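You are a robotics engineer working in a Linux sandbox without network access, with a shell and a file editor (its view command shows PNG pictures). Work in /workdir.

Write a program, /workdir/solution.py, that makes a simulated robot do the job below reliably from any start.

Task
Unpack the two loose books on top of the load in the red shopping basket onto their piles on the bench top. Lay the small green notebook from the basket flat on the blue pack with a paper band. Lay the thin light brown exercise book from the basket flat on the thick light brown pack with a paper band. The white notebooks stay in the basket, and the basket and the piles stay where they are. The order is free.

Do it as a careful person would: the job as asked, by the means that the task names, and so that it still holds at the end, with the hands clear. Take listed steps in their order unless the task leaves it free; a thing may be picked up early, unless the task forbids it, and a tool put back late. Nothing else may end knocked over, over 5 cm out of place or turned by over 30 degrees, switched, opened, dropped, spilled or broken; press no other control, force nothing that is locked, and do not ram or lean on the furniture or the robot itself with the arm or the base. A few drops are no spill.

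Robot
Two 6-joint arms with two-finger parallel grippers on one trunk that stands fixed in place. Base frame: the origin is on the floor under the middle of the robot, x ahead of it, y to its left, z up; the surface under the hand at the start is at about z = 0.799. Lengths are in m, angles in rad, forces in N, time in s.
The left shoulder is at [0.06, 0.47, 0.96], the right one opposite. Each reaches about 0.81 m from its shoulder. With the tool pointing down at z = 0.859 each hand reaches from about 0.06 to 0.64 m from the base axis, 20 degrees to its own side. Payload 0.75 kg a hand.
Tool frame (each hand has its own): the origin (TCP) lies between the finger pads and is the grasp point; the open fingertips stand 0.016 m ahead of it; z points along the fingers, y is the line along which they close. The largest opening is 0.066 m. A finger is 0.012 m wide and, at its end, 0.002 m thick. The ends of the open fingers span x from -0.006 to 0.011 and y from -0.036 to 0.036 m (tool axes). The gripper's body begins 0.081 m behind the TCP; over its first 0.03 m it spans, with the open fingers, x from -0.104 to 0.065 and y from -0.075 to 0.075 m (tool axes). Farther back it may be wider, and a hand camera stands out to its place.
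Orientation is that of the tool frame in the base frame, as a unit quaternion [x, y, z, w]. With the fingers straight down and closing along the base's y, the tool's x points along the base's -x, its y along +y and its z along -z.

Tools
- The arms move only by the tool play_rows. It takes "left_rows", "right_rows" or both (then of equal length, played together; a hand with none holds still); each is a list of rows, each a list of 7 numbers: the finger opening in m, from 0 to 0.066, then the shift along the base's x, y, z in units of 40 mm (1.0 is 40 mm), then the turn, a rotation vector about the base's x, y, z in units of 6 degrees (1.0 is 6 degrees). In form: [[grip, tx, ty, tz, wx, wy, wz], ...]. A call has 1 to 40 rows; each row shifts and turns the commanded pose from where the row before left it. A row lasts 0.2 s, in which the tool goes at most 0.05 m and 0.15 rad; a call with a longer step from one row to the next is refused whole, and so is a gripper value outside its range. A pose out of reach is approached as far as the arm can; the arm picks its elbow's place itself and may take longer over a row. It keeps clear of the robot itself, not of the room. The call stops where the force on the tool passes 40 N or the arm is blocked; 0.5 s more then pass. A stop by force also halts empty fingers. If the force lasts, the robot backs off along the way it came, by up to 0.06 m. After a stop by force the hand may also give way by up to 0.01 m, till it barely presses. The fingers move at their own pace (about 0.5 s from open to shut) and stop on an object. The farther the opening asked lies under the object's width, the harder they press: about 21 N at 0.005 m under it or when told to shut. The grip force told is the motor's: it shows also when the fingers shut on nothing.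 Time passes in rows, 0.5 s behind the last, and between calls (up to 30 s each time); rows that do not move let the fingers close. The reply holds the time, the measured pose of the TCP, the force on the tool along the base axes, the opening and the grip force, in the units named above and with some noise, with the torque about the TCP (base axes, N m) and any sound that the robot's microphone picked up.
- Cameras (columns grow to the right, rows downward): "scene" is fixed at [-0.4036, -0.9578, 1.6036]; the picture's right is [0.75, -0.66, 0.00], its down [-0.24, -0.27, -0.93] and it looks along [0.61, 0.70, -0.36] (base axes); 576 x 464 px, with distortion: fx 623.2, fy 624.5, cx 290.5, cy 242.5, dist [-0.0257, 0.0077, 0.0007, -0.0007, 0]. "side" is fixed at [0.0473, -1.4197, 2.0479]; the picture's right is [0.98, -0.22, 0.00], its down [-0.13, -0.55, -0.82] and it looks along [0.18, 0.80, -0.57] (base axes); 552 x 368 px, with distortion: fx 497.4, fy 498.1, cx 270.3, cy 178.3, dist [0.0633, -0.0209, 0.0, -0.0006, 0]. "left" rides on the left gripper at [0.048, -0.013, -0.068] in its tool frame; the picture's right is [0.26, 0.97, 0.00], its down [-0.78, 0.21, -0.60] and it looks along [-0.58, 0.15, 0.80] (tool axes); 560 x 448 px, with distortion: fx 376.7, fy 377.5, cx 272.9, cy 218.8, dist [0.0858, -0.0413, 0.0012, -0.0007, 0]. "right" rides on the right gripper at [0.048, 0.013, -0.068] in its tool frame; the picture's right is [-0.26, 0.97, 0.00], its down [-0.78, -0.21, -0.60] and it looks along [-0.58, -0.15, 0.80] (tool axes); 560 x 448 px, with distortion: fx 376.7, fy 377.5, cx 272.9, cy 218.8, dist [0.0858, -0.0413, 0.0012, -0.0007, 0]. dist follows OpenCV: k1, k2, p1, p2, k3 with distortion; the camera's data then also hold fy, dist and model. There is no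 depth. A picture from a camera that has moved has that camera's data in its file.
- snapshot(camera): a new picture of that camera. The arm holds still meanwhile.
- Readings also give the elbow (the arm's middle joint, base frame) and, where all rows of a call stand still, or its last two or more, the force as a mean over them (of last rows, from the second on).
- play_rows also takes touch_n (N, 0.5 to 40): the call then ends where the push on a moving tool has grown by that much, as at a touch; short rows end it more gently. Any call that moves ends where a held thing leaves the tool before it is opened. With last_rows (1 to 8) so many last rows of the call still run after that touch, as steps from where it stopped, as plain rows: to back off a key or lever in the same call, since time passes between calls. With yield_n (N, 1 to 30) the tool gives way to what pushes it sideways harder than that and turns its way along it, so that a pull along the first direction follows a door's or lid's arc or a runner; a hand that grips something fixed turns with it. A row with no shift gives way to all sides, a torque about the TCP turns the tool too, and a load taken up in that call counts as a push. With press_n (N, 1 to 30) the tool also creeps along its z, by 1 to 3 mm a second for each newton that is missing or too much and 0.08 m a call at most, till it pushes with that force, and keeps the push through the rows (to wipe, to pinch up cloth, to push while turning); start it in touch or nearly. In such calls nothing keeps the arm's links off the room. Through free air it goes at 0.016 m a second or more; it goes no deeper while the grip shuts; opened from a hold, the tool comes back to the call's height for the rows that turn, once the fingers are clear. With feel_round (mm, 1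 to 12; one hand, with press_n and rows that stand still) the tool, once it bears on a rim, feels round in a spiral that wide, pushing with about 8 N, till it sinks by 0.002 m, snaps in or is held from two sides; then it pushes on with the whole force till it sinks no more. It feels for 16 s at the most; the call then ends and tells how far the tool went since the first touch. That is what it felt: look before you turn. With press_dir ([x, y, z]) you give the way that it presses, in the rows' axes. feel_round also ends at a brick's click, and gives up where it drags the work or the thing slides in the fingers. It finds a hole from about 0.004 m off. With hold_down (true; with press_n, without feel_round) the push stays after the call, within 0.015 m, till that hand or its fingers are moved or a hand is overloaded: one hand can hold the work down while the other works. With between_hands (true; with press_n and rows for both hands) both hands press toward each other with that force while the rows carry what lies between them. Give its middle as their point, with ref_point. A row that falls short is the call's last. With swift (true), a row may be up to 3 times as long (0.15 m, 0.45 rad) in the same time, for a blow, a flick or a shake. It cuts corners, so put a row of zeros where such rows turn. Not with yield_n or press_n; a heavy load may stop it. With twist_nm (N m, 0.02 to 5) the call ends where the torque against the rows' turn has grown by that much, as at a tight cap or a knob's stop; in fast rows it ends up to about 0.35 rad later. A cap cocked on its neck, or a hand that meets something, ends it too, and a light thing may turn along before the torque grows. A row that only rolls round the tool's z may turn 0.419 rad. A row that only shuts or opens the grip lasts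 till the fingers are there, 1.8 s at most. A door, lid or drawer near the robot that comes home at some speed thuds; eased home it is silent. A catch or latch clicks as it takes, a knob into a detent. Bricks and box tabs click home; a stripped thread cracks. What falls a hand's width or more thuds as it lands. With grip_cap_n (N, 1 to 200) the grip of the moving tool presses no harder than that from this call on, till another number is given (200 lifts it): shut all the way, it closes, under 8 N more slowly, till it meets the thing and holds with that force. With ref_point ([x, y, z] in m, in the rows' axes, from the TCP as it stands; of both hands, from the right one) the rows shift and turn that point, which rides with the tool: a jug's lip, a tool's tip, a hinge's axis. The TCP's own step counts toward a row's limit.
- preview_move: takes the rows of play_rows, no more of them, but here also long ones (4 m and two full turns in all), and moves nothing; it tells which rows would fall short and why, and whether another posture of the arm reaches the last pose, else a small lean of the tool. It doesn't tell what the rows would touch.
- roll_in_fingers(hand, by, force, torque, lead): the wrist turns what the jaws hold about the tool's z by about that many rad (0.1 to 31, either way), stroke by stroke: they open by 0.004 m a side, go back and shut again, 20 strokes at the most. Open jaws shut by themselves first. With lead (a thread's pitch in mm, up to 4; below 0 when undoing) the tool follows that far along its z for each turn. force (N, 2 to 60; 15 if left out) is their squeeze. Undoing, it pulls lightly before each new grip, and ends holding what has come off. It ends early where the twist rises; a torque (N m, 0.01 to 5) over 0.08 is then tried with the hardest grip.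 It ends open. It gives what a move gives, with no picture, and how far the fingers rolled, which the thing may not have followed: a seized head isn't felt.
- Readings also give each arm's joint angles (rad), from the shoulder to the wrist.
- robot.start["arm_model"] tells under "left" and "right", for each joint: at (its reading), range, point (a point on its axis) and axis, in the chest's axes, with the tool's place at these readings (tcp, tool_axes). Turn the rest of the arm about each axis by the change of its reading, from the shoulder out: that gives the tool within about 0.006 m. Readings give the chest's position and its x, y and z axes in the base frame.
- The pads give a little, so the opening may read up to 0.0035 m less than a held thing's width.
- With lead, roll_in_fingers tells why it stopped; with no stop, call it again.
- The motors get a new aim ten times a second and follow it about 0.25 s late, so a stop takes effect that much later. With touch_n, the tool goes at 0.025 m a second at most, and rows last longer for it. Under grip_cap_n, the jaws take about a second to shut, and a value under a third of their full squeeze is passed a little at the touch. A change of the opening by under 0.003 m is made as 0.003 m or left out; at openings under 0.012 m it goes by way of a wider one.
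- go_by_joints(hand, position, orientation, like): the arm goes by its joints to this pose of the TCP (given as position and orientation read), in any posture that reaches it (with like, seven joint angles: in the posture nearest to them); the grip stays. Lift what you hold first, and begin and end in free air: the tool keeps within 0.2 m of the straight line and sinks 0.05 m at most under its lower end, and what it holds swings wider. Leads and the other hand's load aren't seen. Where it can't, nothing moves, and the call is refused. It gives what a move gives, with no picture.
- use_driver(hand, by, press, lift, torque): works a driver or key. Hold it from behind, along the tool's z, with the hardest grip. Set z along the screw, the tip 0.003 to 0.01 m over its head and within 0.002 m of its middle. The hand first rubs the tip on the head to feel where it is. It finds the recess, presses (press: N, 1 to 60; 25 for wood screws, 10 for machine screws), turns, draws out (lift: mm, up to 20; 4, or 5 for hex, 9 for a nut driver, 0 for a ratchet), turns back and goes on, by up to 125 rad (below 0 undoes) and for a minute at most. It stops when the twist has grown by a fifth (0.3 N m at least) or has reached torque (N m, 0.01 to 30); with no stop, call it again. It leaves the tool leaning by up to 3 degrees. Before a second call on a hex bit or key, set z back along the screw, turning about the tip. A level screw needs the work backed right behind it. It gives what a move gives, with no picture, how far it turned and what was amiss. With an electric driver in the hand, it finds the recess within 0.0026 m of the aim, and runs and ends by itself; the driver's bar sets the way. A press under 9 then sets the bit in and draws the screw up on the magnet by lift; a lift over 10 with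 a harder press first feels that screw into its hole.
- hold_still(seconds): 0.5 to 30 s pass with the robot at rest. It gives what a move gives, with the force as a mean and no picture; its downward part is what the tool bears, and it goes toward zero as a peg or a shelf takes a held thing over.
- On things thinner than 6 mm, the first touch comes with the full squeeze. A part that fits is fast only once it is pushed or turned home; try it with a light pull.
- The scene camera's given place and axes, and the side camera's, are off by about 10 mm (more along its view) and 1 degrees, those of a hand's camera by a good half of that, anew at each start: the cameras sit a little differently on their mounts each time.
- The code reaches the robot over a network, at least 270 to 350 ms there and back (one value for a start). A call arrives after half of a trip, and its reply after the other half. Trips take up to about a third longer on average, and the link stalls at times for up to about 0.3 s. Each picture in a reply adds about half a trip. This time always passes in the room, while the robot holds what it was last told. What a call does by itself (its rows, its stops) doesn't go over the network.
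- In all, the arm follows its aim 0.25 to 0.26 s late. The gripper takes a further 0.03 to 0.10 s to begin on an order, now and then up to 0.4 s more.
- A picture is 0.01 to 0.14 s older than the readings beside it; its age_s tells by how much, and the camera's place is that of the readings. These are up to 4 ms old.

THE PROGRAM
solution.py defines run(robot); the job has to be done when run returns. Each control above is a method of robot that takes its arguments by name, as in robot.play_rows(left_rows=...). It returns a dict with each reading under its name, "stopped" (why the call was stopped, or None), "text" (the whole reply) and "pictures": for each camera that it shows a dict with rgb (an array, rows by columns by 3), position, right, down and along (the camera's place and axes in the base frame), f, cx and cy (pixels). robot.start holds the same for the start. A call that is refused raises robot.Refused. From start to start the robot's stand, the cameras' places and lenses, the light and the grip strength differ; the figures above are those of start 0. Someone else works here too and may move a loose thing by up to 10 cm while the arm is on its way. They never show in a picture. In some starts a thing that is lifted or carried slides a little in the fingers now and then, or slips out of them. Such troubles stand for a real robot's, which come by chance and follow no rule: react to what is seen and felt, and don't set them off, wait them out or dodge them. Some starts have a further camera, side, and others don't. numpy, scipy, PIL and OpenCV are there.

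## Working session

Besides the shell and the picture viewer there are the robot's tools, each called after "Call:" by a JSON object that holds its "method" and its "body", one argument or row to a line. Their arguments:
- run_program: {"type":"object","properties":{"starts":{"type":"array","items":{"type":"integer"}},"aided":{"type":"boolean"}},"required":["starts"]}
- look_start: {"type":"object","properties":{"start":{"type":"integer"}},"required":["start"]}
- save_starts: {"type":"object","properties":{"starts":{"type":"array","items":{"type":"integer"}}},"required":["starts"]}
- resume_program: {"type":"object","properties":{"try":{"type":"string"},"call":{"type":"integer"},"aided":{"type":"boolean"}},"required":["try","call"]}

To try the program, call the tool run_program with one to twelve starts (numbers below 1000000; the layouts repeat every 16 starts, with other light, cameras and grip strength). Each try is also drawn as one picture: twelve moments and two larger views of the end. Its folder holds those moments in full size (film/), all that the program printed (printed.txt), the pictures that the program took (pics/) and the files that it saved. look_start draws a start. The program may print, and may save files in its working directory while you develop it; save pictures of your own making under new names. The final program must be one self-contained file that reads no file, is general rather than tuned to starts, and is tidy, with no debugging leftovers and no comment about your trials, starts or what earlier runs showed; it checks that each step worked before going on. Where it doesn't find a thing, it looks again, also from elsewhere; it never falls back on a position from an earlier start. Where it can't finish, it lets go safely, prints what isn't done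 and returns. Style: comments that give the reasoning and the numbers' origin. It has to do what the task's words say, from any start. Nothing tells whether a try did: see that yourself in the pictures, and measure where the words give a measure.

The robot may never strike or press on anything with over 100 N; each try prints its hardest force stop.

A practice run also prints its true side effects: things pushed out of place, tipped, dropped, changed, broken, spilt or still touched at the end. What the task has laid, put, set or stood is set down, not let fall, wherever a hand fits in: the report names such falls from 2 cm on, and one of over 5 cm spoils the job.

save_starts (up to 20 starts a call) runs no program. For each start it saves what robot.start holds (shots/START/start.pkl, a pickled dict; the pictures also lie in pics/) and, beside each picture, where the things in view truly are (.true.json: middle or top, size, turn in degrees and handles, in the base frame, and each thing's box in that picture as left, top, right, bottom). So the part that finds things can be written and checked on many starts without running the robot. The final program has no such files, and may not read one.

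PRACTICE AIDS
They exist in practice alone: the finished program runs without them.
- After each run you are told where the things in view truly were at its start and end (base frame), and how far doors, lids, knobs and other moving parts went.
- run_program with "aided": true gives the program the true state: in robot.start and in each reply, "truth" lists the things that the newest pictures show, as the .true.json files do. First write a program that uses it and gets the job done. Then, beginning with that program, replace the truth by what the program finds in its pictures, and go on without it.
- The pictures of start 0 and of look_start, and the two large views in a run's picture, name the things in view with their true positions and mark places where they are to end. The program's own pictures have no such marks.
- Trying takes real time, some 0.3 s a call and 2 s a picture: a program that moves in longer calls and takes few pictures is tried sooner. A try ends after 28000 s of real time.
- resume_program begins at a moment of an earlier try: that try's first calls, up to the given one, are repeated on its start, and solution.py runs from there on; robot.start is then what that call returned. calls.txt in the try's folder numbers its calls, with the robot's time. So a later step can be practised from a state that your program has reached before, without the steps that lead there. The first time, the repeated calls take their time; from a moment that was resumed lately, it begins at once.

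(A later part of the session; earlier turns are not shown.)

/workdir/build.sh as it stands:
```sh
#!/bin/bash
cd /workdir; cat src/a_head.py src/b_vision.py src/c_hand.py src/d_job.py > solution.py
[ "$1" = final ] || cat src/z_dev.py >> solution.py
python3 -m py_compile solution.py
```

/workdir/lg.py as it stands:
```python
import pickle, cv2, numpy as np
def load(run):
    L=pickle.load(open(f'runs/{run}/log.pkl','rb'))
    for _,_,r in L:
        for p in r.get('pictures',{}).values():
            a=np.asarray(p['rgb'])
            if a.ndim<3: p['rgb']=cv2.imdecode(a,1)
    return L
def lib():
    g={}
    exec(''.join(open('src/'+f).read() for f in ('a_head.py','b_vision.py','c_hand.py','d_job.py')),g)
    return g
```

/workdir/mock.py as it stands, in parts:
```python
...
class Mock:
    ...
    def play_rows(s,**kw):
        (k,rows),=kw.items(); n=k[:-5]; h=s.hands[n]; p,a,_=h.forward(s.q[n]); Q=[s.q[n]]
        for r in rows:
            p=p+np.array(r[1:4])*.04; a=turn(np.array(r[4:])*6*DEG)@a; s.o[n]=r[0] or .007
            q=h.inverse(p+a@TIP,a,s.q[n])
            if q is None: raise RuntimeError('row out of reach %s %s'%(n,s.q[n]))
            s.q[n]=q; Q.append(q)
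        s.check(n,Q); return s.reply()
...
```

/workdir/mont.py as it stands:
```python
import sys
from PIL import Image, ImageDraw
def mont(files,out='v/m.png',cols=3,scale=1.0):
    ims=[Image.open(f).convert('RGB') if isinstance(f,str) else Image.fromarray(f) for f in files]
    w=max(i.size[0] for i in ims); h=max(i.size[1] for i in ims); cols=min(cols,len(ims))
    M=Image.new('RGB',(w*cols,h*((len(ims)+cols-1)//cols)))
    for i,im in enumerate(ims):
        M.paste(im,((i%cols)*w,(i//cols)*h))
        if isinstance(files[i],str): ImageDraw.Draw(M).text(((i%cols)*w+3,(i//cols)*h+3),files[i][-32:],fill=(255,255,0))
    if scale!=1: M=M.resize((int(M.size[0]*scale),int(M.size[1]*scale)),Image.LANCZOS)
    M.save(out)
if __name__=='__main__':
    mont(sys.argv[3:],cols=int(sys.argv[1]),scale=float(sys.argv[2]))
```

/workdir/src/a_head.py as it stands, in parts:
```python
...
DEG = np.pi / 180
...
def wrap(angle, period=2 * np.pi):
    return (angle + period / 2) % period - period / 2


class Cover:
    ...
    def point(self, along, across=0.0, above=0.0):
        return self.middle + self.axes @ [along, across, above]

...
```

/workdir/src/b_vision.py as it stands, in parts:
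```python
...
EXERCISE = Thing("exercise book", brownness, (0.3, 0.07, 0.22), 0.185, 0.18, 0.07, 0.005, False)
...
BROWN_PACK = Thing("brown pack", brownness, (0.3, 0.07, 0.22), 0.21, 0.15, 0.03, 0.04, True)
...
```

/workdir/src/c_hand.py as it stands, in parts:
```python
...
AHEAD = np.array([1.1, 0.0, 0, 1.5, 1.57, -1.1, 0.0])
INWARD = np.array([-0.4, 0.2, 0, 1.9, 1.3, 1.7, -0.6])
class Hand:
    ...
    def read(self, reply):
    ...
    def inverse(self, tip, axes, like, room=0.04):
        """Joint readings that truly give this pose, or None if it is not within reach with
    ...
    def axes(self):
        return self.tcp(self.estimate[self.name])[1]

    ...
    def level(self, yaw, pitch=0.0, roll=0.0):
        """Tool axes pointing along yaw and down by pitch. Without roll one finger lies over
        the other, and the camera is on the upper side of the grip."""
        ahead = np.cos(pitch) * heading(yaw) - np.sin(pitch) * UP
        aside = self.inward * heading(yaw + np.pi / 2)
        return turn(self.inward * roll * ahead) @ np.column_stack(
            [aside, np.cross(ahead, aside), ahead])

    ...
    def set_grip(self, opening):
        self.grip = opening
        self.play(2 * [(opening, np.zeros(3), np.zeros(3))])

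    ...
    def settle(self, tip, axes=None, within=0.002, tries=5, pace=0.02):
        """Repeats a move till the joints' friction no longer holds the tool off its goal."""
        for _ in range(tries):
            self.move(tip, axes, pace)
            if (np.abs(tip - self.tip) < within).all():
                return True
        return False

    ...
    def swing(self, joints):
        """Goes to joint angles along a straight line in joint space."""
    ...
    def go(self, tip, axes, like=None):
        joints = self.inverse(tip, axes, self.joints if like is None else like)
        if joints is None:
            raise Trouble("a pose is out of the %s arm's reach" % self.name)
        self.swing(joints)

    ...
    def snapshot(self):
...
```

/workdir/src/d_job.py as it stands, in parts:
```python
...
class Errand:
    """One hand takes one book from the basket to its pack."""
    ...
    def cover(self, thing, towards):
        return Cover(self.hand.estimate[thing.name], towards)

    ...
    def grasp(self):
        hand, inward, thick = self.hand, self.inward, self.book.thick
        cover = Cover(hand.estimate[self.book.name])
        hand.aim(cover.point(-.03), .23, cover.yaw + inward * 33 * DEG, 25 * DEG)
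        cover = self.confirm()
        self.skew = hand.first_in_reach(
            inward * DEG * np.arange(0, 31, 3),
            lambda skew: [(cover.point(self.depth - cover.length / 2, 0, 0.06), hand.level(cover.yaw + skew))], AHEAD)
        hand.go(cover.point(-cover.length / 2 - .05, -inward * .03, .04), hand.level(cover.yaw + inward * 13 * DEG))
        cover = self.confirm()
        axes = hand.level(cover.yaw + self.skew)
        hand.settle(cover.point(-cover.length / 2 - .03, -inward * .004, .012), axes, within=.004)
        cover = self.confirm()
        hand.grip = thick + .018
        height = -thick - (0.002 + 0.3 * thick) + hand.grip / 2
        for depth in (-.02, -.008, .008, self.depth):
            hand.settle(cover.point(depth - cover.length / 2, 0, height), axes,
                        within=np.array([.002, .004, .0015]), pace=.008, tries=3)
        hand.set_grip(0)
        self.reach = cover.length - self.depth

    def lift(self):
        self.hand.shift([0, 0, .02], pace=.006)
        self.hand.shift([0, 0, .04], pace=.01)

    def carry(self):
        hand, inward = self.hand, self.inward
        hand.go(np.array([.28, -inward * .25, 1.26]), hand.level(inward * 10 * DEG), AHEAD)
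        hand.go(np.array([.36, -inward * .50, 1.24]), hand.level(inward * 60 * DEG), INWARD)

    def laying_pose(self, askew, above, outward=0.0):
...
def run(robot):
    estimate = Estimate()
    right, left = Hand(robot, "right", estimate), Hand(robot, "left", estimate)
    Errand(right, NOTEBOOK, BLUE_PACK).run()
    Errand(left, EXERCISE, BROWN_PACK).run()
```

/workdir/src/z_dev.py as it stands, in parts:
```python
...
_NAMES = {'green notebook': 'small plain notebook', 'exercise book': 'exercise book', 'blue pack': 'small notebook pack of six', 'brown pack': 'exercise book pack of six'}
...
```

```bash
cd /workdir && grep -v '^    \|File' runs/008_start2/out.txt; python3 - <<'EOF'
from lg import *
L=load('008_start2')
for i,(n,kw,r) in enumerate(L):
    if i>=24 and 't' in r and n!='snapshot': print(i,n,r['t'],r['right_position'],r['right_opening'],r['right_finger_force'],{k:v for k,v in r.items() if k in('sound','stopped','heard')})
print(L[31][2]['text'][:300])
EOF
for s in 5 10; do echo == $s; cat runs/008_start$s/out.txt | grep -v refused; done; grep -c FAIL runs/008_*/out.txt
```

```text
   #3 fit r blue  ok e0123 chi 1 457 -288 937 yaw 85.1 210x149 T 465 -289 top 940 yaw 83 tilt 0 L210
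   #5 fit r blue  ok e0123 chi 2 467 -295 940 yaw 83.8 206x147 T 465 -289 top 940 yaw 83 tilt 0 L210
   #7 fit r blue  ok e0123 chi 1 469 -296 939 yaw 83.2 206x147 T 465 -289 top 940 yaw 83 tilt 0 L210
   #9 fit r blue  ok e013 chi 1 469 -297 941 yaw 83.0 205x146 T 465 -289 top 940 yaw 83 tilt 0 L210
   #13 fit r green ok e0123 chi 4 543 10 1189 yaw -6.8 208x151 T 533 15 top 1191 yaw -7 tilt 0 L210
   #15 fit r green ok e0123 chi 2 543 10 1191 yaw -7.1 208x150 T 533 15 top 1191 yaw -7 tilt 0 L210
   #17 fit r green ok e012 chi 1 543 10 1190 yaw -7.1 208x150 T 533 15 top 1191 yaw -7 tilt 0 L210
   #20 fit r green ok e012 chi 0 543 10 1190 yaw -7.1 208x150 T 533 15 top 1191 yaw -7 tilt 0 L210
grasp #26 t36 r [ 466.   18. 1188.] open 0.0095 T 534 15 top 1193 yaw -7 tilt 1 L210
lift #29 t41 r [ 468.   22. 1242.] open 0.0095 T 536 20 top 1248 yaw -7 tilt 1 L210
   #31 heard: thud
   #31 stopped (right hand): the held thing left the tool; the commanded pose is now the measured one
   #31 STOP stopped (right hand): the held thing left the tool; the commanded pose is now the measured one
TROUBLE in carry the right arm was stopped: stopped (right hand): the held thing left the tool; the commanded pose is now the measured one
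carry #32 t45 r [ 281. -245. 1254.] open 0.0 T 265 -158 top 849 yaw -35 tilt 170 L210
Traceback (most recent call last):
<run_path>.Trouble: the right arm was stopped: stopped (right hand): the held thing left the tool; the commanded pose is now the measured one
24 play_rows 35.0 [0.4487, 0.0194, 1.1872] 0.0281 0.0 {'stopped': None}
25 play_rows 36.5 [0.4491, 0.0203, 1.1853] 0.0095 33.3 {'stopped': None}
27 play_rows 38.7 [0.4495, 0.022, 1.2016] 0.0095 32.8 {'stopped': None}
28 play_rows 40.6 [0.451, 0.0246, 1.2417] 0.0095 33.1 {'stopped': None}
30 go_by_joints 43.7 [0.2638, -0.243, 1.2503] 0.0 26.1 {'stopped': None}
31 go_by_joints 44.6 [0.2638, -0.2437, 1.2513] 0.0 25.8 {'stopped': 'stopped (right hand): the held thing left the tool; the commanded pose is now the measured one', 'heard': 'thud'}
t: 44.6
left_position: [0.3002, 0.4694, 1.1575]
left_orientation: [0.0, 1.0, -0.001, -0.004]
left_contact_force: [0.9, 0.3, 0.9]
left_torque: [0.05, -0.03, 0.03]
left_opening: 0.0659
left_finger_force: 0.1
left_joint angles: [0.002, -0.337, 0.0, 1.588, 0.002, 1.901, 0.002]
left_elbow: [0.0172, 0.470
== 5
   #3 fit r blue  ok e0123 chi 1 499 -315 939 yaw -84.7 211x149 T 499 -318 top 942 yaw 95 tilt 0 L210
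   #5 fit r blue  ok e0123 chi 1 505 -322 939 yaw -85.9 208x147 T 499 -318 top 942 yaw 95 tilt 0 L210
   #7 fit r blue  ok e0123 chi 1 504 -323 942 yaw -85.7 206x146 T 499 -318 top 942 yaw 95 tilt 0 L210
   #9 fit r blue  ok e23 chi 0 504 -322 943 yaw -85.7 206x146 T 499 -318 top 942 yaw 95 tilt 0 L210
   #13 fit r green ok e0123 chi 0 514 -10 1192 yaw 4.3 210x150 T 506 -6 top 1193 yaw 5 tilt 0 L210
   #15 fit r green ok e0123 chi 0 513 -10 1193 yaw 4.2 209x150 T 506 -6 top 1193 yaw 5 tilt 0 L210
   #17 fit r green ok e012 chi 0 513 -10 1193 yaw 4.2 209x150 T 506 -6 top 1193 yaw 5 tilt 0 L210
   #20 fit r green ok e012 chi 1 513 -10 1193 yaw 4.2 209x150 T 506 -6 top 1193 yaw 5 tilt 0 L210
grasp #28 t37 r [ 436.  -14. 1191.] open 0.0096 T 506 -6 top 1196 yaw 5 tilt 1 L210
lift #31 t41 r [ 437.  -13. 1246.] open 0.0096 T 508 -5 top 1251 yaw 5 tilt 1 L210
carry #36 t50 r [ 361. -499. 1234.] open 0.0096 T 397 -430 top 1240 yaw 60 tilt 1 L210
skew 0.0 askew -0.0
slide_in #42 t59 r [ 512. -435.  966.] open 0.0096 T 501 -354 top 969 yaw 95 tilt 1 L210
set_down #45 t62 r [ 512. -435.  949.] open 0.0096 T 502 -354 top 953 yaw 95 tilt 0 L210
let_go #49 t68 r [ 514. -509.  991.] open 0.0654 T 502 -354 top 952 yaw 95 tilt 0 L210
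   #51 fit r green ok e0123 chi 0 507 -357 954 yaw 94.3 209x150 T 502 -354 top 952 yaw 95 tilt 0 L210
push #58 t82 r [ 518. -482.  983.] open 0.0654 T 507 -335 top 952 yaw 93 tilt 0 L210
   #60 fit r green FAIL e0123 chi 130 507 -357 954 yaw 94.3 209x150 T 507 -335 top 952 yaw 93 tilt 0 L210
   #64 fit l brown ok e012 chi 1 456 313 910 yaw 3.2 210x150 T 448 310 top 917 yaw 5 tilt 0 L210
   #66 fit l brown ok e012 chi 1 454 319 911 yaw 3.5 208x149 T 448 310 top 917 yaw 5 tilt 0 L210
   #68 fit l brown ok e12 chi 1 453 317 913 yaw 4.0 207x148 T 448 310 top 917 yaw 5 tilt 0 L210
   #70 fit l brown ok e12 chi 1 451 315 915 yaw 4.3 207x148 T 448 310 top 917 yaw 5 tilt 0 L210
   #74 fit l exerc ok e0123 chi 1 538 -6 1172 yaw 4.5 185x179 T 526 -5 top 1183 yaw 5 tilt 0 L175
   #76 fit l exerc ok e0123 chi 1 526 -4 1181 yaw 4.9 177x172 T 526 -5 top 1183 yaw 5 tilt 0 L175
   #78 fit l exerc ok e023 chi 1 524 -5 1182 yaw 4.7 177x172 T 526 -5 top 1183 yaw 5 tilt 0 L175
   #81 fit l exerc ok e023 chi 0 525 -5 1182 yaw 4.7 177x172 T 526 -5 top 1183 yaw 5 tilt 0 L175
grasp #87 t120 l [ 457.  -11. 1183.] open 0.0045 T 527 -5 top 1186 yaw 5 tilt 1 L175
lift #90 t124 l [ 459.  -12. 1243.] open 0.0045 T 529 -5 top 1246 yaw 4 tilt 1 L175
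carry #95 t133 l [ 361.  499. 1236.] open 0.0045 T 404 442 top 1238 yaw -54 tilt 1 L175
skew -6.0 askew 0.0
slide_in #101 t142 l [441. 400. 941.] open 0.0045 T 449 330 top 943 yaw -85 tilt 1 L175
set_down #104 t146 l [441. 397. 921.] open 0.0045 T 449 327 top 923 yaw -85 tilt 0 L175
let_go #108 t151 l [448. 465. 973.] open 0.0657 T 449 327 top 923 yaw -85 tilt 0 L175
   #110 fit l exerc ok e0123 chi 25 441 336 929 yaw -85.3 173x173 T 449 327 top 923 yaw -85 tilt 0 L175
push #117 t164 l [432. 443. 971.] open 0.0657 T 450 313 top 923 yaw -86 tilt 0 L175
   #119 fit l exerc FAIL e0123 chi 65 441 336 929 yaw -85.3 173x173 T 450 313 top 923 yaw -86 tilt 0 L175
== 10
   #3 fit r blue  ok e0123 chi 1 460 -308 937 yaw 86.4 210x150 T 455 -305 top 946 yaw 86 tilt 0 L210
   #5 fit r blue  ok e0123 chi 1 456 -309 940 yaw 86.6 208x148 T 455 -305 top 946 yaw 86 tilt 0 L210
   #7 fit r blue  ok e0123 chi 1 454 -308 942 yaw 85.9 208x148 T 455 -305 top 946 yaw 86 tilt 0 L210
   #9 fit r blue  ok e013 chi 1 453 -307 943 yaw 85.9 208x148 T 455 -305 top 946 yaw 86 tilt 0 L210
   #13 fit r green ok e0123 chi 0 504 2 1196 yaw -4.2 210x150 T 509 2 top 1196 yaw -4 tilt 0 L210
   #15 fit r green ok e0123 chi 1 503 2 1195 yaw -4.5 209x150 T 509 2 top 1196 yaw -4 tilt 0 L210
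   #17 fit r green ok e012 chi 0 503 2 1195 yaw -4.3 209x150 T 509 2 top 1196 yaw -4 tilt 0 L210
   #20 fit r green ok e012 chi 1 504 3 1195 yaw -4.3 209x150 T 509 2 top 1196 yaw -4 tilt 0 L210
grasp #28 t38 r [ 427.   10. 1192.] open 0.0096 T 510 3 top 1198 yaw -4 tilt 0 L210
lift #31 t42 r [ 427.   11. 1250.] open 0.0096 T 511 3 top 1255 yaw -4 tilt 1 L210
carry #36 t52 r [ 361. -499. 1234.] open 0.0096 T 409 -419 top 1240 yaw 60 tilt 2 L210
skew 3.0 askew -0.0
slide_in #42 t62 r [ 443. -423.  968.] open 0.0096 T 460 -327 top 973 yaw 85 tilt 2 L210
set_down #45 t65 r [ 444. -422.  951.] open 0.0095 T 460 -326 top 956 yaw 85 tilt 0 L210
let_go #49 t71 r [ 446. -495.  998.] open 0.0655 T 460 -326 top 956 yaw 85 tilt 0 L210
   #51 fit r green ok e0123 chi 5 455 -333 955 yaw 84.9 209x150 T 460 -326 top 956 yaw 85 tilt 0 L210
push #58 t85 r [ 446. -458.  989.] open 0.0655 T 462 -302 top 956 yaw 84 tilt 0 L210
   #60 fit r green FAIL e chi -1 455 -333 955 yaw 84.9 209x150 T 462 -302 top 956 yaw 84 tilt 0 L210
   #64 fit l brown ok e012 chi 0 503 321 921 yaw -1.3 210x150 T 500 323 top 921 yaw -4 tilt 0 L210
   #66 fit l brown ok e012 chi 1 500 319 916 yaw -1.7 212x151 T 500 323 top 921 yaw -4 tilt 0 L210
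   #68 fit l brown ok e012 chi 1 501 320 919 yaw -2.3 210x150 T 500 323 top 921 yaw -4 tilt 0 L210
   #70 fit l brown ok e12 chi 0 500 321 919 yaw -2.6 210x150 T 500 323 top 921 yaw -4 tilt 0 L210
   #74 fit l exerc ok e0123 chi 2 540 7 1176 yaw -3.4 184x180 T 530 2 top 1186 yaw -4 tilt 0 L177
   #76 fit l exerc ok e0123 chi 4 525 6 1185 yaw -3.2 174x172 T 530 2 top 1186 yaw -4 tilt 0 L177
   #78 fit l exerc ok e023 chi 1 525 6 1185 yaw -3.4 174x172 T 530 2 top 1186 yaw -4 tilt 0 L177
   #81 fit l exerc ok e023 chi 1 526 5 1184 yaw -3.4 175x172 T 530 2 top 1186 yaw -4 tilt 0 L177
grasp #89 t128 l [ 460.    7. 1186.] open 0.0046 T 530 1 top 1192 yaw -4 tilt 1 L177
lift #92 t132 l [ 461.    6. 1245.] open 0.0046 T 531 0 top 1251 yaw -4 tilt 1 L177
carry #97 t141 l [ 361.  499. 1234.] open 0.0046 T 401 438 top 1240 yaw -60 tilt 2 L177
skew -0.0 askew 0.0
slide_in #103 t151 l [504. 415. 940.] open 0.0046 T 507 343 top 944 yaw 267 tilt 1 L177
set_down #106 t154 l [504. 412. 922.] open 0.0046 T 507 340 top 926 yaw 267 tilt 0 L177
let_go #110 t161 l [508. 479. 966.] open 0.0655 T 507 340 top 926 yaw 267 tilt 0 L177
   #112 fit l exerc FAIL e chi -1 501 346 923 yaw -93.4 175x172 T 507 340 top 926 yaw 267 tilt 0 L177
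push #119 t174 l [507. 454. 953.] open 0.0655 T 510 338 top 926 yaw 266 tilt 0 L177
   #121 fit l exerc FAIL e chi -1 501 346 923 yaw -93.4 175x172 T 510 338 top 926 yaw 266 tilt 0 L177
runs/008_start1/out.txt:1
runs/008_start10/out.txt:3
runs/008_start11/out.txt:2
runs/008_start2/out.txt:0
runs/008_start4/out.txt:3
runs/008_start5/out.txt:2
runs/008_start7/out.txt:2
runs/008_start9/out.txt:2
```

View /workdir/runs/008_start2/film.png

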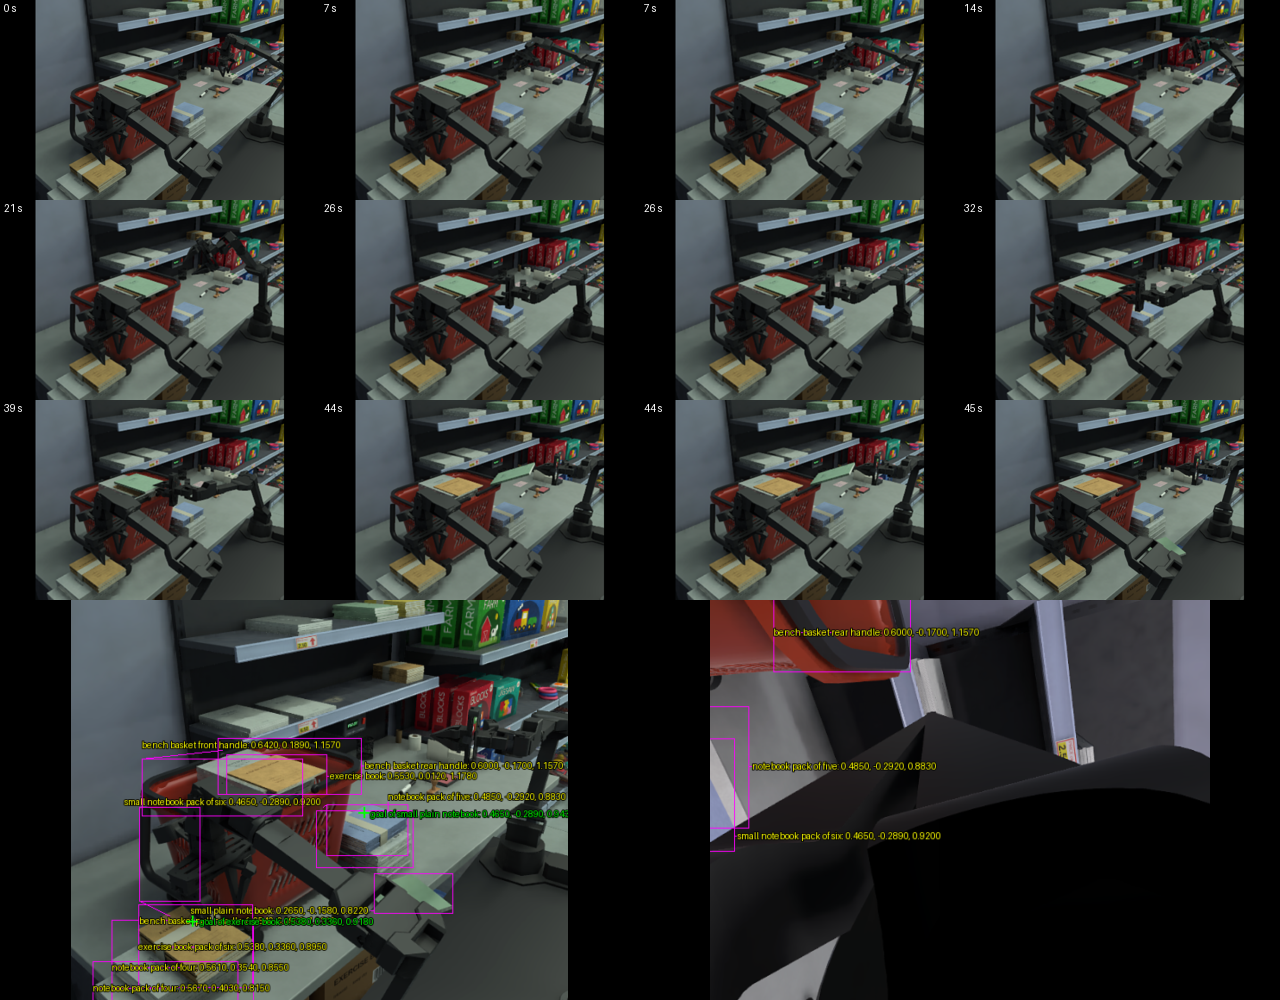

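```bash
cd /workdir && sed -n '26,34p' runs/008_start2/calls.txt | cut -c1-150; cat > solution.py <<'EOF'
import numpy as np
def run(robot):
    r=robot.start
    for k in range(14):
        s=robot.snapshot(camera='right'); T=s['truth']; T=T['things'] if isinstance(T,dict) else T
        t=[t for t in T if t['name']=='small plain notebook']
        if k: print(r['t'],r['right_position'],r['right_opening'],r['right_finger_force'],[((np.array(x['centre'])-r['right_position']).round(3).tolist(),x['yaw'],x['tilt']) for x in t],r['stopped'])
        r=robot.play_rows(right_rows=[[0,-.12,-.17,.03,0,0,0]]*3)
EOF
```

```text
26 36.9 s snapshot
27 38.7 s play_rows
28 40.6 s play_rows
29 41.0 s snapshot
30 43.7 s go_by_joints
31 44.6 s go_by_joints
32 45.0 s snapshot
```

Call:
{"method": "resume_program", "body": {
  "try": "008_start2",
  "call": 28,
  "aided": true
}}

```text
start 2: the program ran to its end; ended at 70 s after 28 calls; force stops 0; side effects: rack green was dropped, not set down; small plain notebook was let fall 38 cm into its place; picture: runs/009_start2/film.png
truly, at the start (base frame, m): small plain notebook middle [0.533, 0.015, 1.185], turned -97.0 degrees; small notebook pack of six middle [0.465, -0.289, 0.92], turned -7.0 degrees; exercise book middle [0.553, 0.012, 1.178], turned -97.0 degrees; exercise book pack of six middle [0.538, 0.336, 0.895], turned -97.0 degrees; notebook pack of five middle [0.485, -0.292, 0.883], turned -97.0 degrees; notebook pack of five middle [0.485, -0.292, 0.848], turned -97.0 degrees; notebook pack of four middle [0.561, 0.354, 0.855], turned -7.0 degrees; bench basket pull handle middle [0.654, 0.29, 1.021], turned to -0.0 degrees (shut 0.0, open 140.0); bench basket rear handle middle [0.6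, -0.17, 1.157], turned to -0.0 degrees (shut 0.0, open 92.0); notebook pack of five middle [0.485, -0.292, 0.813], turned -97.0 degrees; notebook pack of four middle [0.567, 0.403, 0.815], turned -7.0 degrees; bench basket front handle middle [0.642, 0.189, 1.157], turned to -0.0 degrees (shut 0.0, open 92.0)
truly, at the end (base frame, m): small plain notebook middle [0.289, -0.106, 0.8], turned -96.0 degrees; small notebook pack of six middle [0.465, -0.289, 0.92], turned -7.0 degrees; exercise book middle [0.553, 0.012, 1.178], turned -97.0 degrees; exercise book pack of six middle [0.538, 0.336, 0.895], turned -97.0 degrees; bench basket rear handle middle [0.6, -0.17, 1.157], turned to -0.0 degrees (shut 0.0, open 92.0); notebook pack of four middle [0.561, 0.354, 0.855], turned -7.0 degrees; bench basket pull handle middle [0.654, 0.29, 1.021], turned to -0.0 degrees (shut 0.0, open 140.0); notebook pack of four middle [0.567, 0.403, 0.815], turned -7.0 degrees; bench basket front handle middle [0.642, 0.189, 1.157], turned to -0.0 degrees (shut 0.0, open 92.0)
truly, parts that move: bench basket pull handle turns from 0 (shut) to 140 (open) degrees: -0 at the start, -0 to -0 on the way, -0 at the end; bench basket rear handle turns from 0 (shut) to 92 (open) degrees: -0 at the start, -0 to -0 on the way, -0 at the end; bench basket front handle turns from 0 (shut) to 92 (open) degrees: -0 at the start, -0 to -0 on the way, -0 at the end; bench basket rear left wheel turns from 0 (shut) to 360 (open) degrees: -0 at the start, -0 to -0 on the way, -0 at the end; white grid notebook cover turns from 0 (shut) to 180 (open) degrees: -0 at the start, -0 to -0 on the way, -0 at the end; bench basket rear right wheel turns from 0 (shut) to 360 (open) degrees: -0 at the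 start, -0 to -0 on the way, -0 at the end; white ruled notebook cover turns from 0 (shut) to 180 (open) degrees: -0 at the start, -0 to -0 on the way, -0 at the end
42.6 [0.4423, 0.0122, 1.2264] 0.0095 33.2 [([0.085, -0.005, -0.002], -97.0, 3)] None
44.8 [0.4275, -0.0082, 1.2317] 0.0095 32.9 [([0.085, -0.005, -0.002], -97.0, 2)] None
46.8 [0.4117, -0.0285, 1.2404] 0.01 32.7 [([0.087, -0.002, -0.0], -94.0, 2)] None
48.9 [0.3978, -0.0503, 1.2453] 0.0095 33.3 [([0.087, -0.003, -0.0], -94.0, 2)] None
50.9 [0.3808, -0.0706, 1.2505] 0.0095 33.1 [([0.088, -0.002, 0.0], -94.0, 2)] None
53.1 [0.3675, -0.0918, 1.2554] 0.0095 33.5 [([0.091, 0.001, -0.001], -93.0, 2)] None
55.0 [0.3524, -0.1126, 1.2637] 0.0097 33.3 [([0.099, 0.001, 0.001], -91.0, 1)] None
57.1 [0.3377, -0.1328, 1.2692] 0.0095 32.8 [([0.099, 0.001, 0.002], -91.0, 1)] None
59.2 [0.3234, -0.1555, 1.2771] 0.0135 5.7 [([0.109, 0.018, -0.107], -101.0, 27)] None
61.2 [0.3217, -0.1584, 1.2794] 0.0 25.5 [([-0.033, 0.052, -0.479], -96.0, 180)] stopped in row 1 (right hand): the held thing left the tool; the commanded pose is now the measured one
63.3 [0.31, -0.1745, 1.2816] 0.0 25.4 [([-0.021, 0.068, -0.482], -96.0, 180)] None
65.2 [0.2944, -0.1955, 1.2861] 0.0 25.9 [([-0.005, 0.09, -0.486], -96.0, 180)] None
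67.4 [0.2791, -0.2149, 1.2923] 0.0 25.5 [([0.01, 0.109, -0.492], -96.0, 180)] None
```

```bash
cd /workdir && cp src/d_job.py src/d_job_v1.txt && python3 - <<'EOF'
s=open('src/d_job.py').read()
s=s.replace("""        hand.set_grip(0)
        self.reach""","""        hand.set_grip(0)
        more = 0.29 * cover.length - self.depth
        hand.settle(cover.point(self.depth - cover.length / 2, 0, 0.012), pace=.005, tries=1); peek(hand, self.book, 'raised')
        hand.settle(cover.point(self.depth - more - cover.length / 2, 0, 0.012), pace=.008, within=.003); peek(hand, self.book, 'drawn')
        hand.settle(cover.point(self.depth - more - cover.length / 2, 0, -thick / 2), pace=.005, tries=2); peek(hand, self.book, 'lowered')
        hand.set_grip(thick + .014); peek(hand, self.book, 'open')
        for depth in (self.depth - more / 2, self.depth):
            hand.settle(cover.point(depth - cover.length / 2, 0, -thick / 2 + .002), axes,
                        within=np.array([.002, .004, .0015]), pace=.008, tries=3)
        hand.set_grip(0)
        self.depth += more
        self.reach""")
s=s.replace("""        hand.go(np.array([.28, -inward * .25, 1.26]), hand.level(inward * 10 * DEG), AHEAD)
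        hand.go(np.array([.36, -inward * .50, 1.24]), hand.level(inward * 60 * DEG), INWARD)
""","""        for pose in ((np.array([.28, -inward * .25, 1.26]), hand.level(inward * 10 * DEG), AHEAD),(np.array([.36, -inward * .50, 1.24]), hand.level(inward * 60 * DEG), INWARD)):
            for q in np.linspace(hand.joints, hand.inverse(*pose), 8)[1:]:
                hand.swing(q); peek(hand, self.book, 'way')
""")
s=s.replace("    Errand(left, EXERCISE, BROWN_PACK).run()\n","")
s+='''
def peek(h,book,tag):
    r=h.robot.snapshot(camera=h.name); T=r['truth']; T=T['things'] if isinstance(T,dict) else T
    for t in T:
        if t['name']==_NAMES[book.name]: print(tag,len(h.robot.log)-1,(h.tip*1000).round(),h.opening,'rel',((t['centre']-h.tip)@h.axes*1000).round(),'yaw',round(wrap((t['yaw']+90)*DEG-np.arctan2(h.axes[1,2],h.axes[0,2]))/DEG),'tilt',t['tilt'])
'''
open('src/d_job.py','w').write(s)
EOF
bash build.sh
```

```text
(no output)
```

Call:
{"method": "run_program", "body": {
  "starts": [2],
  "aided": true
}}

```text
start 2: the program ran to its end; ended at 131 s after 102 calls; force stops 0; side effects: none; picture: runs/010_start2/film.png
truly, at the start (base frame, m): small plain notebook middle [0.533, 0.015, 1.185], turned -97.0 degrees; small notebook pack of six middle [0.465, -0.289, 0.92], turned -7.0 degrees; exercise book middle [0.553, 0.012, 1.178], turned -97.0 degrees; exercise book pack of six middle [0.538, 0.336, 0.895], turned -97.0 degrees; notebook pack of five middle [0.485, -0.292, 0.883], turned -97.0 degrees; notebook pack of five middle [0.485, -0.292, 0.848], turned -97.0 degrees; notebook pack of four middle [0.561, 0.354, 0.855], turned -7.0 degrees; bench basket pull handle middle [0.654, 0.29, 1.021], turned to -0.0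 degrees (shut 0.0, open 140.0); bench basket rear handle middle [0.6, -0.17, 1.157], turned to -0.0 degrees (shut 0.0, open 92.0); notebook pack of five middle [0.485, -0.292, 0.813], turned -97.0 degrees; notebook pack of four middle [0.567, 0.403, 0.815], turned -7.0 degrees; bench basket front handle middle [0.642, 0.189, 1.157], turned to -0.0 degrees (shut 0.0, open 92.0)
truly, at the end (base frame, m): small plain notebook middle [0.465, -0.295, 0.945], turned -9.0 degrees; small notebook pack of six middle [0.465, -0.289, 0.92], turned -7.0 degrees; exercise book middle [0.553, 0.012, 1.178], turned -97.0 degrees; exercise book pack of six middle [0.538, 0.336, 0.895], turned -97.0 degrees; bench basket rear handle middle [0.6, -0.17, 1.157], turned to -0.0 degrees (shut 0.0, open 92.0); notebook pack of four middle [0.561, 0.354, 0.855], turned -7.0 degrees; bench basket pull handle middle [0.654, 0.29, 1.021], turned to -0.0 degrees (shut 0.0, open 140.0); notebook pack of five middle [0.485, -0.292, 0.883], turned -97.0 degrees; notebook pack of four middle [0.567, 0.403, 0.815], turned -7.0 degrees; bench basket front handle middle [0.642, 0.189, 1.157], turned to -0.0 degrees (shut 0.0, open 92.0)
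truly, parts that move: bench basket pull handle turns from 0 (shut) to 140 (open) degrees: -0 at the start, -0 to -0 on the way, -0 at the end; bench basket rear handle turns from 0 (shut) to 92 (open) degrees: -0 at the start, -0 to -0 on the way, -0 at the end; bench basket front handle turns from 0 (shut) to 92 (open) degrees: -0 at the start, -0 to -0 on the way, -0 at the end; bench basket rear left wheel turns from 0 (shut) to 360 (open) degrees: -0 at the start, -0 to -0 on the way, -0 at the end; white grid notebook cover turns from 0 (shut) to 180 (open) degrees: -0 at the start, -0 to -0 on the way, -0 at the end; bench basket rear right wheel turns from 0 (shut) to 360 (open) degrees: -0 at the start, -0 to -0 on the way, -0 at the end; white ruled notebook cover turns from 0 (shut) to 180 (open) degrees: -0 at the start, -0 to -0 on the way, -0 at the end
```

```bash
cd /workdir && tail -n +9 runs/010_start2/out.txt
```

```text
raised 27 [ 466.   20. 1198.] 0.0122 rel [-9. -5. 67.] yaw -11 tilt 3
drawn 32 [ 432.   23. 1201.] 0.0095 rel [-10.   0.  68.] yaw -12 tilt 3
lowered 35 [ 432.   21. 1191.] 0.0095 rel [-10.  -1.  68.] yaw -12 tilt 1
open 37 [ 432.   21. 1191.] 0.0246 rel [-9. -5. 67.] yaw -12 tilt 0
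grasp #44 t58 r [ 466.   19. 1187.] open 0.0095 T 509 17 top 1191 yaw -8 tilt 0 L210
lift #47 t62 r [ 468.   22. 1240.] open 0.0097 T 512 21 top 1246 yaw -7 tilt 0 L210
way 49 [ 437.   12. 1234.] 0.0095 rel [-6. -3. 44.] yaw -12 tilt 4
way 51 [ 401.  -19. 1257.] 0.0095 rel [-6. -2. 44.] yaw -13 tilt 3
way 53 [ 369.  -58. 1273.] 0.0095 rel [-6. -2. 44.] yaw -12 tilt 3
way 55 [ 340. -102. 1281.] 0.0095 rel [-6. -2. 44.] yaw -13 tilt 3
way 57 [ 315. -148. 1280.] 0.0095 rel [-6. -2. 44.] yaw -13 tilt 2
way 59 [ 295. -196. 1270.] 0.0095 rel [-6. -1. 45.] yaw -12 tilt 2
way 61 [ 281. -243. 1252.] 0.0095 rel [-7. -1. 45.] yaw -12 tilt 1
way 63 [ 341. -217. 1246.] 0.0095 rel [-5. -1. 47.] yaw -12 tilt 2
way 65 [ 399. -216. 1244.] 0.0095 rel [-3. -1. 48.] yaw -12 tilt 3
way 67 [ 445. -241. 1239.] 0.0095 rel [-3. -0. 49.] yaw -12 tilt 4
way 69 [ 470. -290. 1234.] 0.0095 rel [-3.  0. 51.] yaw -12 tilt 4
way 71 [ 467. -356. 1230.] 0.0095 rel [-3.  0. 52.] yaw -13 tilt 4
way 73 [ 432. -429. 1230.] 0.0095 rel [-3.  0. 53.] yaw -13 tilt 3
way 75 [ 362. -499. 1234.] 0.0095 rel [-4. -0. 54.] yaw -13 tilt 2
carry #76 t90 r [ 362. -499. 1234.] open 0.0095 T 392 -454 top 1242 yaw 47 tilt 2 L210
skew 12.0 askew -0.0
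slide_in #83 t101 r [ 457. -409.  961.] open 0.0095 T 458 -349 top 968 yaw 83 tilt 1 L210
set_down #86 t105 r [ 457. -409.  944.] open 0.0095 T 458 -349 top 950 yaw 83 tilt 0 L210
let_go #90 t111 r [ 463. -518.  992.] open 0.0659 T 458 -349 top 950 yaw 83 tilt 0 L210
   #92 fit r green ok e0123 chi 2 464 -359 948 yaw 82.5 208x150 T 458 -349 top 950 yaw 83 tilt 0 L210
push #99 t127 r [ 451. -484.  980.] open 0.0659 T 465 -295 top 950 yaw 81 tilt 0 L210
   #101 fit r green FAIL e chi -1 464 -359 948 yaw 82.5 208x150 T 465 -295 top 950 yaw 81 tilt 0 L210
```

```bash
cd /workdir && grep -h "fit l" runs/008_start{1,4,7,9,11}/out.txt | awk 'NR%10==4||NR%10==9'; python3 mont.py 3 0.85 runs/008_start5/fit_0{66,68,70}.png runs/008_start5/fit_110.png runs/008_start10/fit_112.png $(ls runs/010_start2/pics/*right.png | sed -n 22p)
```

```text
   #68 fit l brown ok e12 chi 0 498 303 917 yaw -3.8 207x148 T 496 301 top 921 yaw -3 tilt 0 L210
   #108 fit l exerc ok e0123 chi 8 500 308 925 yaw -92.9 200x195 T 499 310 top 927 yaw 267 tilt 0 L200
   #77 fit l brown ok e12 chi 0 453 282 925 yaw -3.7 208x149 T 455 289 top 927 yaw -4 tilt 0 L210
   #120 fit l exerc FAIL e0123 chi 54 457 296 930 yaw -94.0 185x181 T 461 301 top 932 yaw 266 tilt 0 L185
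   #71 fit l brown ok e12 chi 1 458 292 913 yaw -3.3 206x148 T 454 284 top 918 yaw -2 tilt 0 L210
   #113 fit l exerc ok e0123 chi 25 458 298 921 yaw -91.8 194x191 T 456 297 top 924 yaw 268 tilt 0 L194
   #72 fit l brown FAIL e chi -1 522 307 916 yaw -8.3 209x149 T 520 308 top 921 yaw -7 tilt 0 L210
   #112 fit l exerc ok e0123 chi 18 524 320 926 yaw -96.4 186x186 T 526 321 top 926 yaw 265 tilt 0 L186
   #72 fit l brown ok e12 chi 0 478 332 914 yaw -3.0 206x148 T 476 330 top 916 yaw -2 tilt 0 L210
   #112 fit l exerc ok e0123 chi 7 473 344 925 yaw -92.2 187x186 T 479 344 top 921 yaw 268 tilt 0 L186
```

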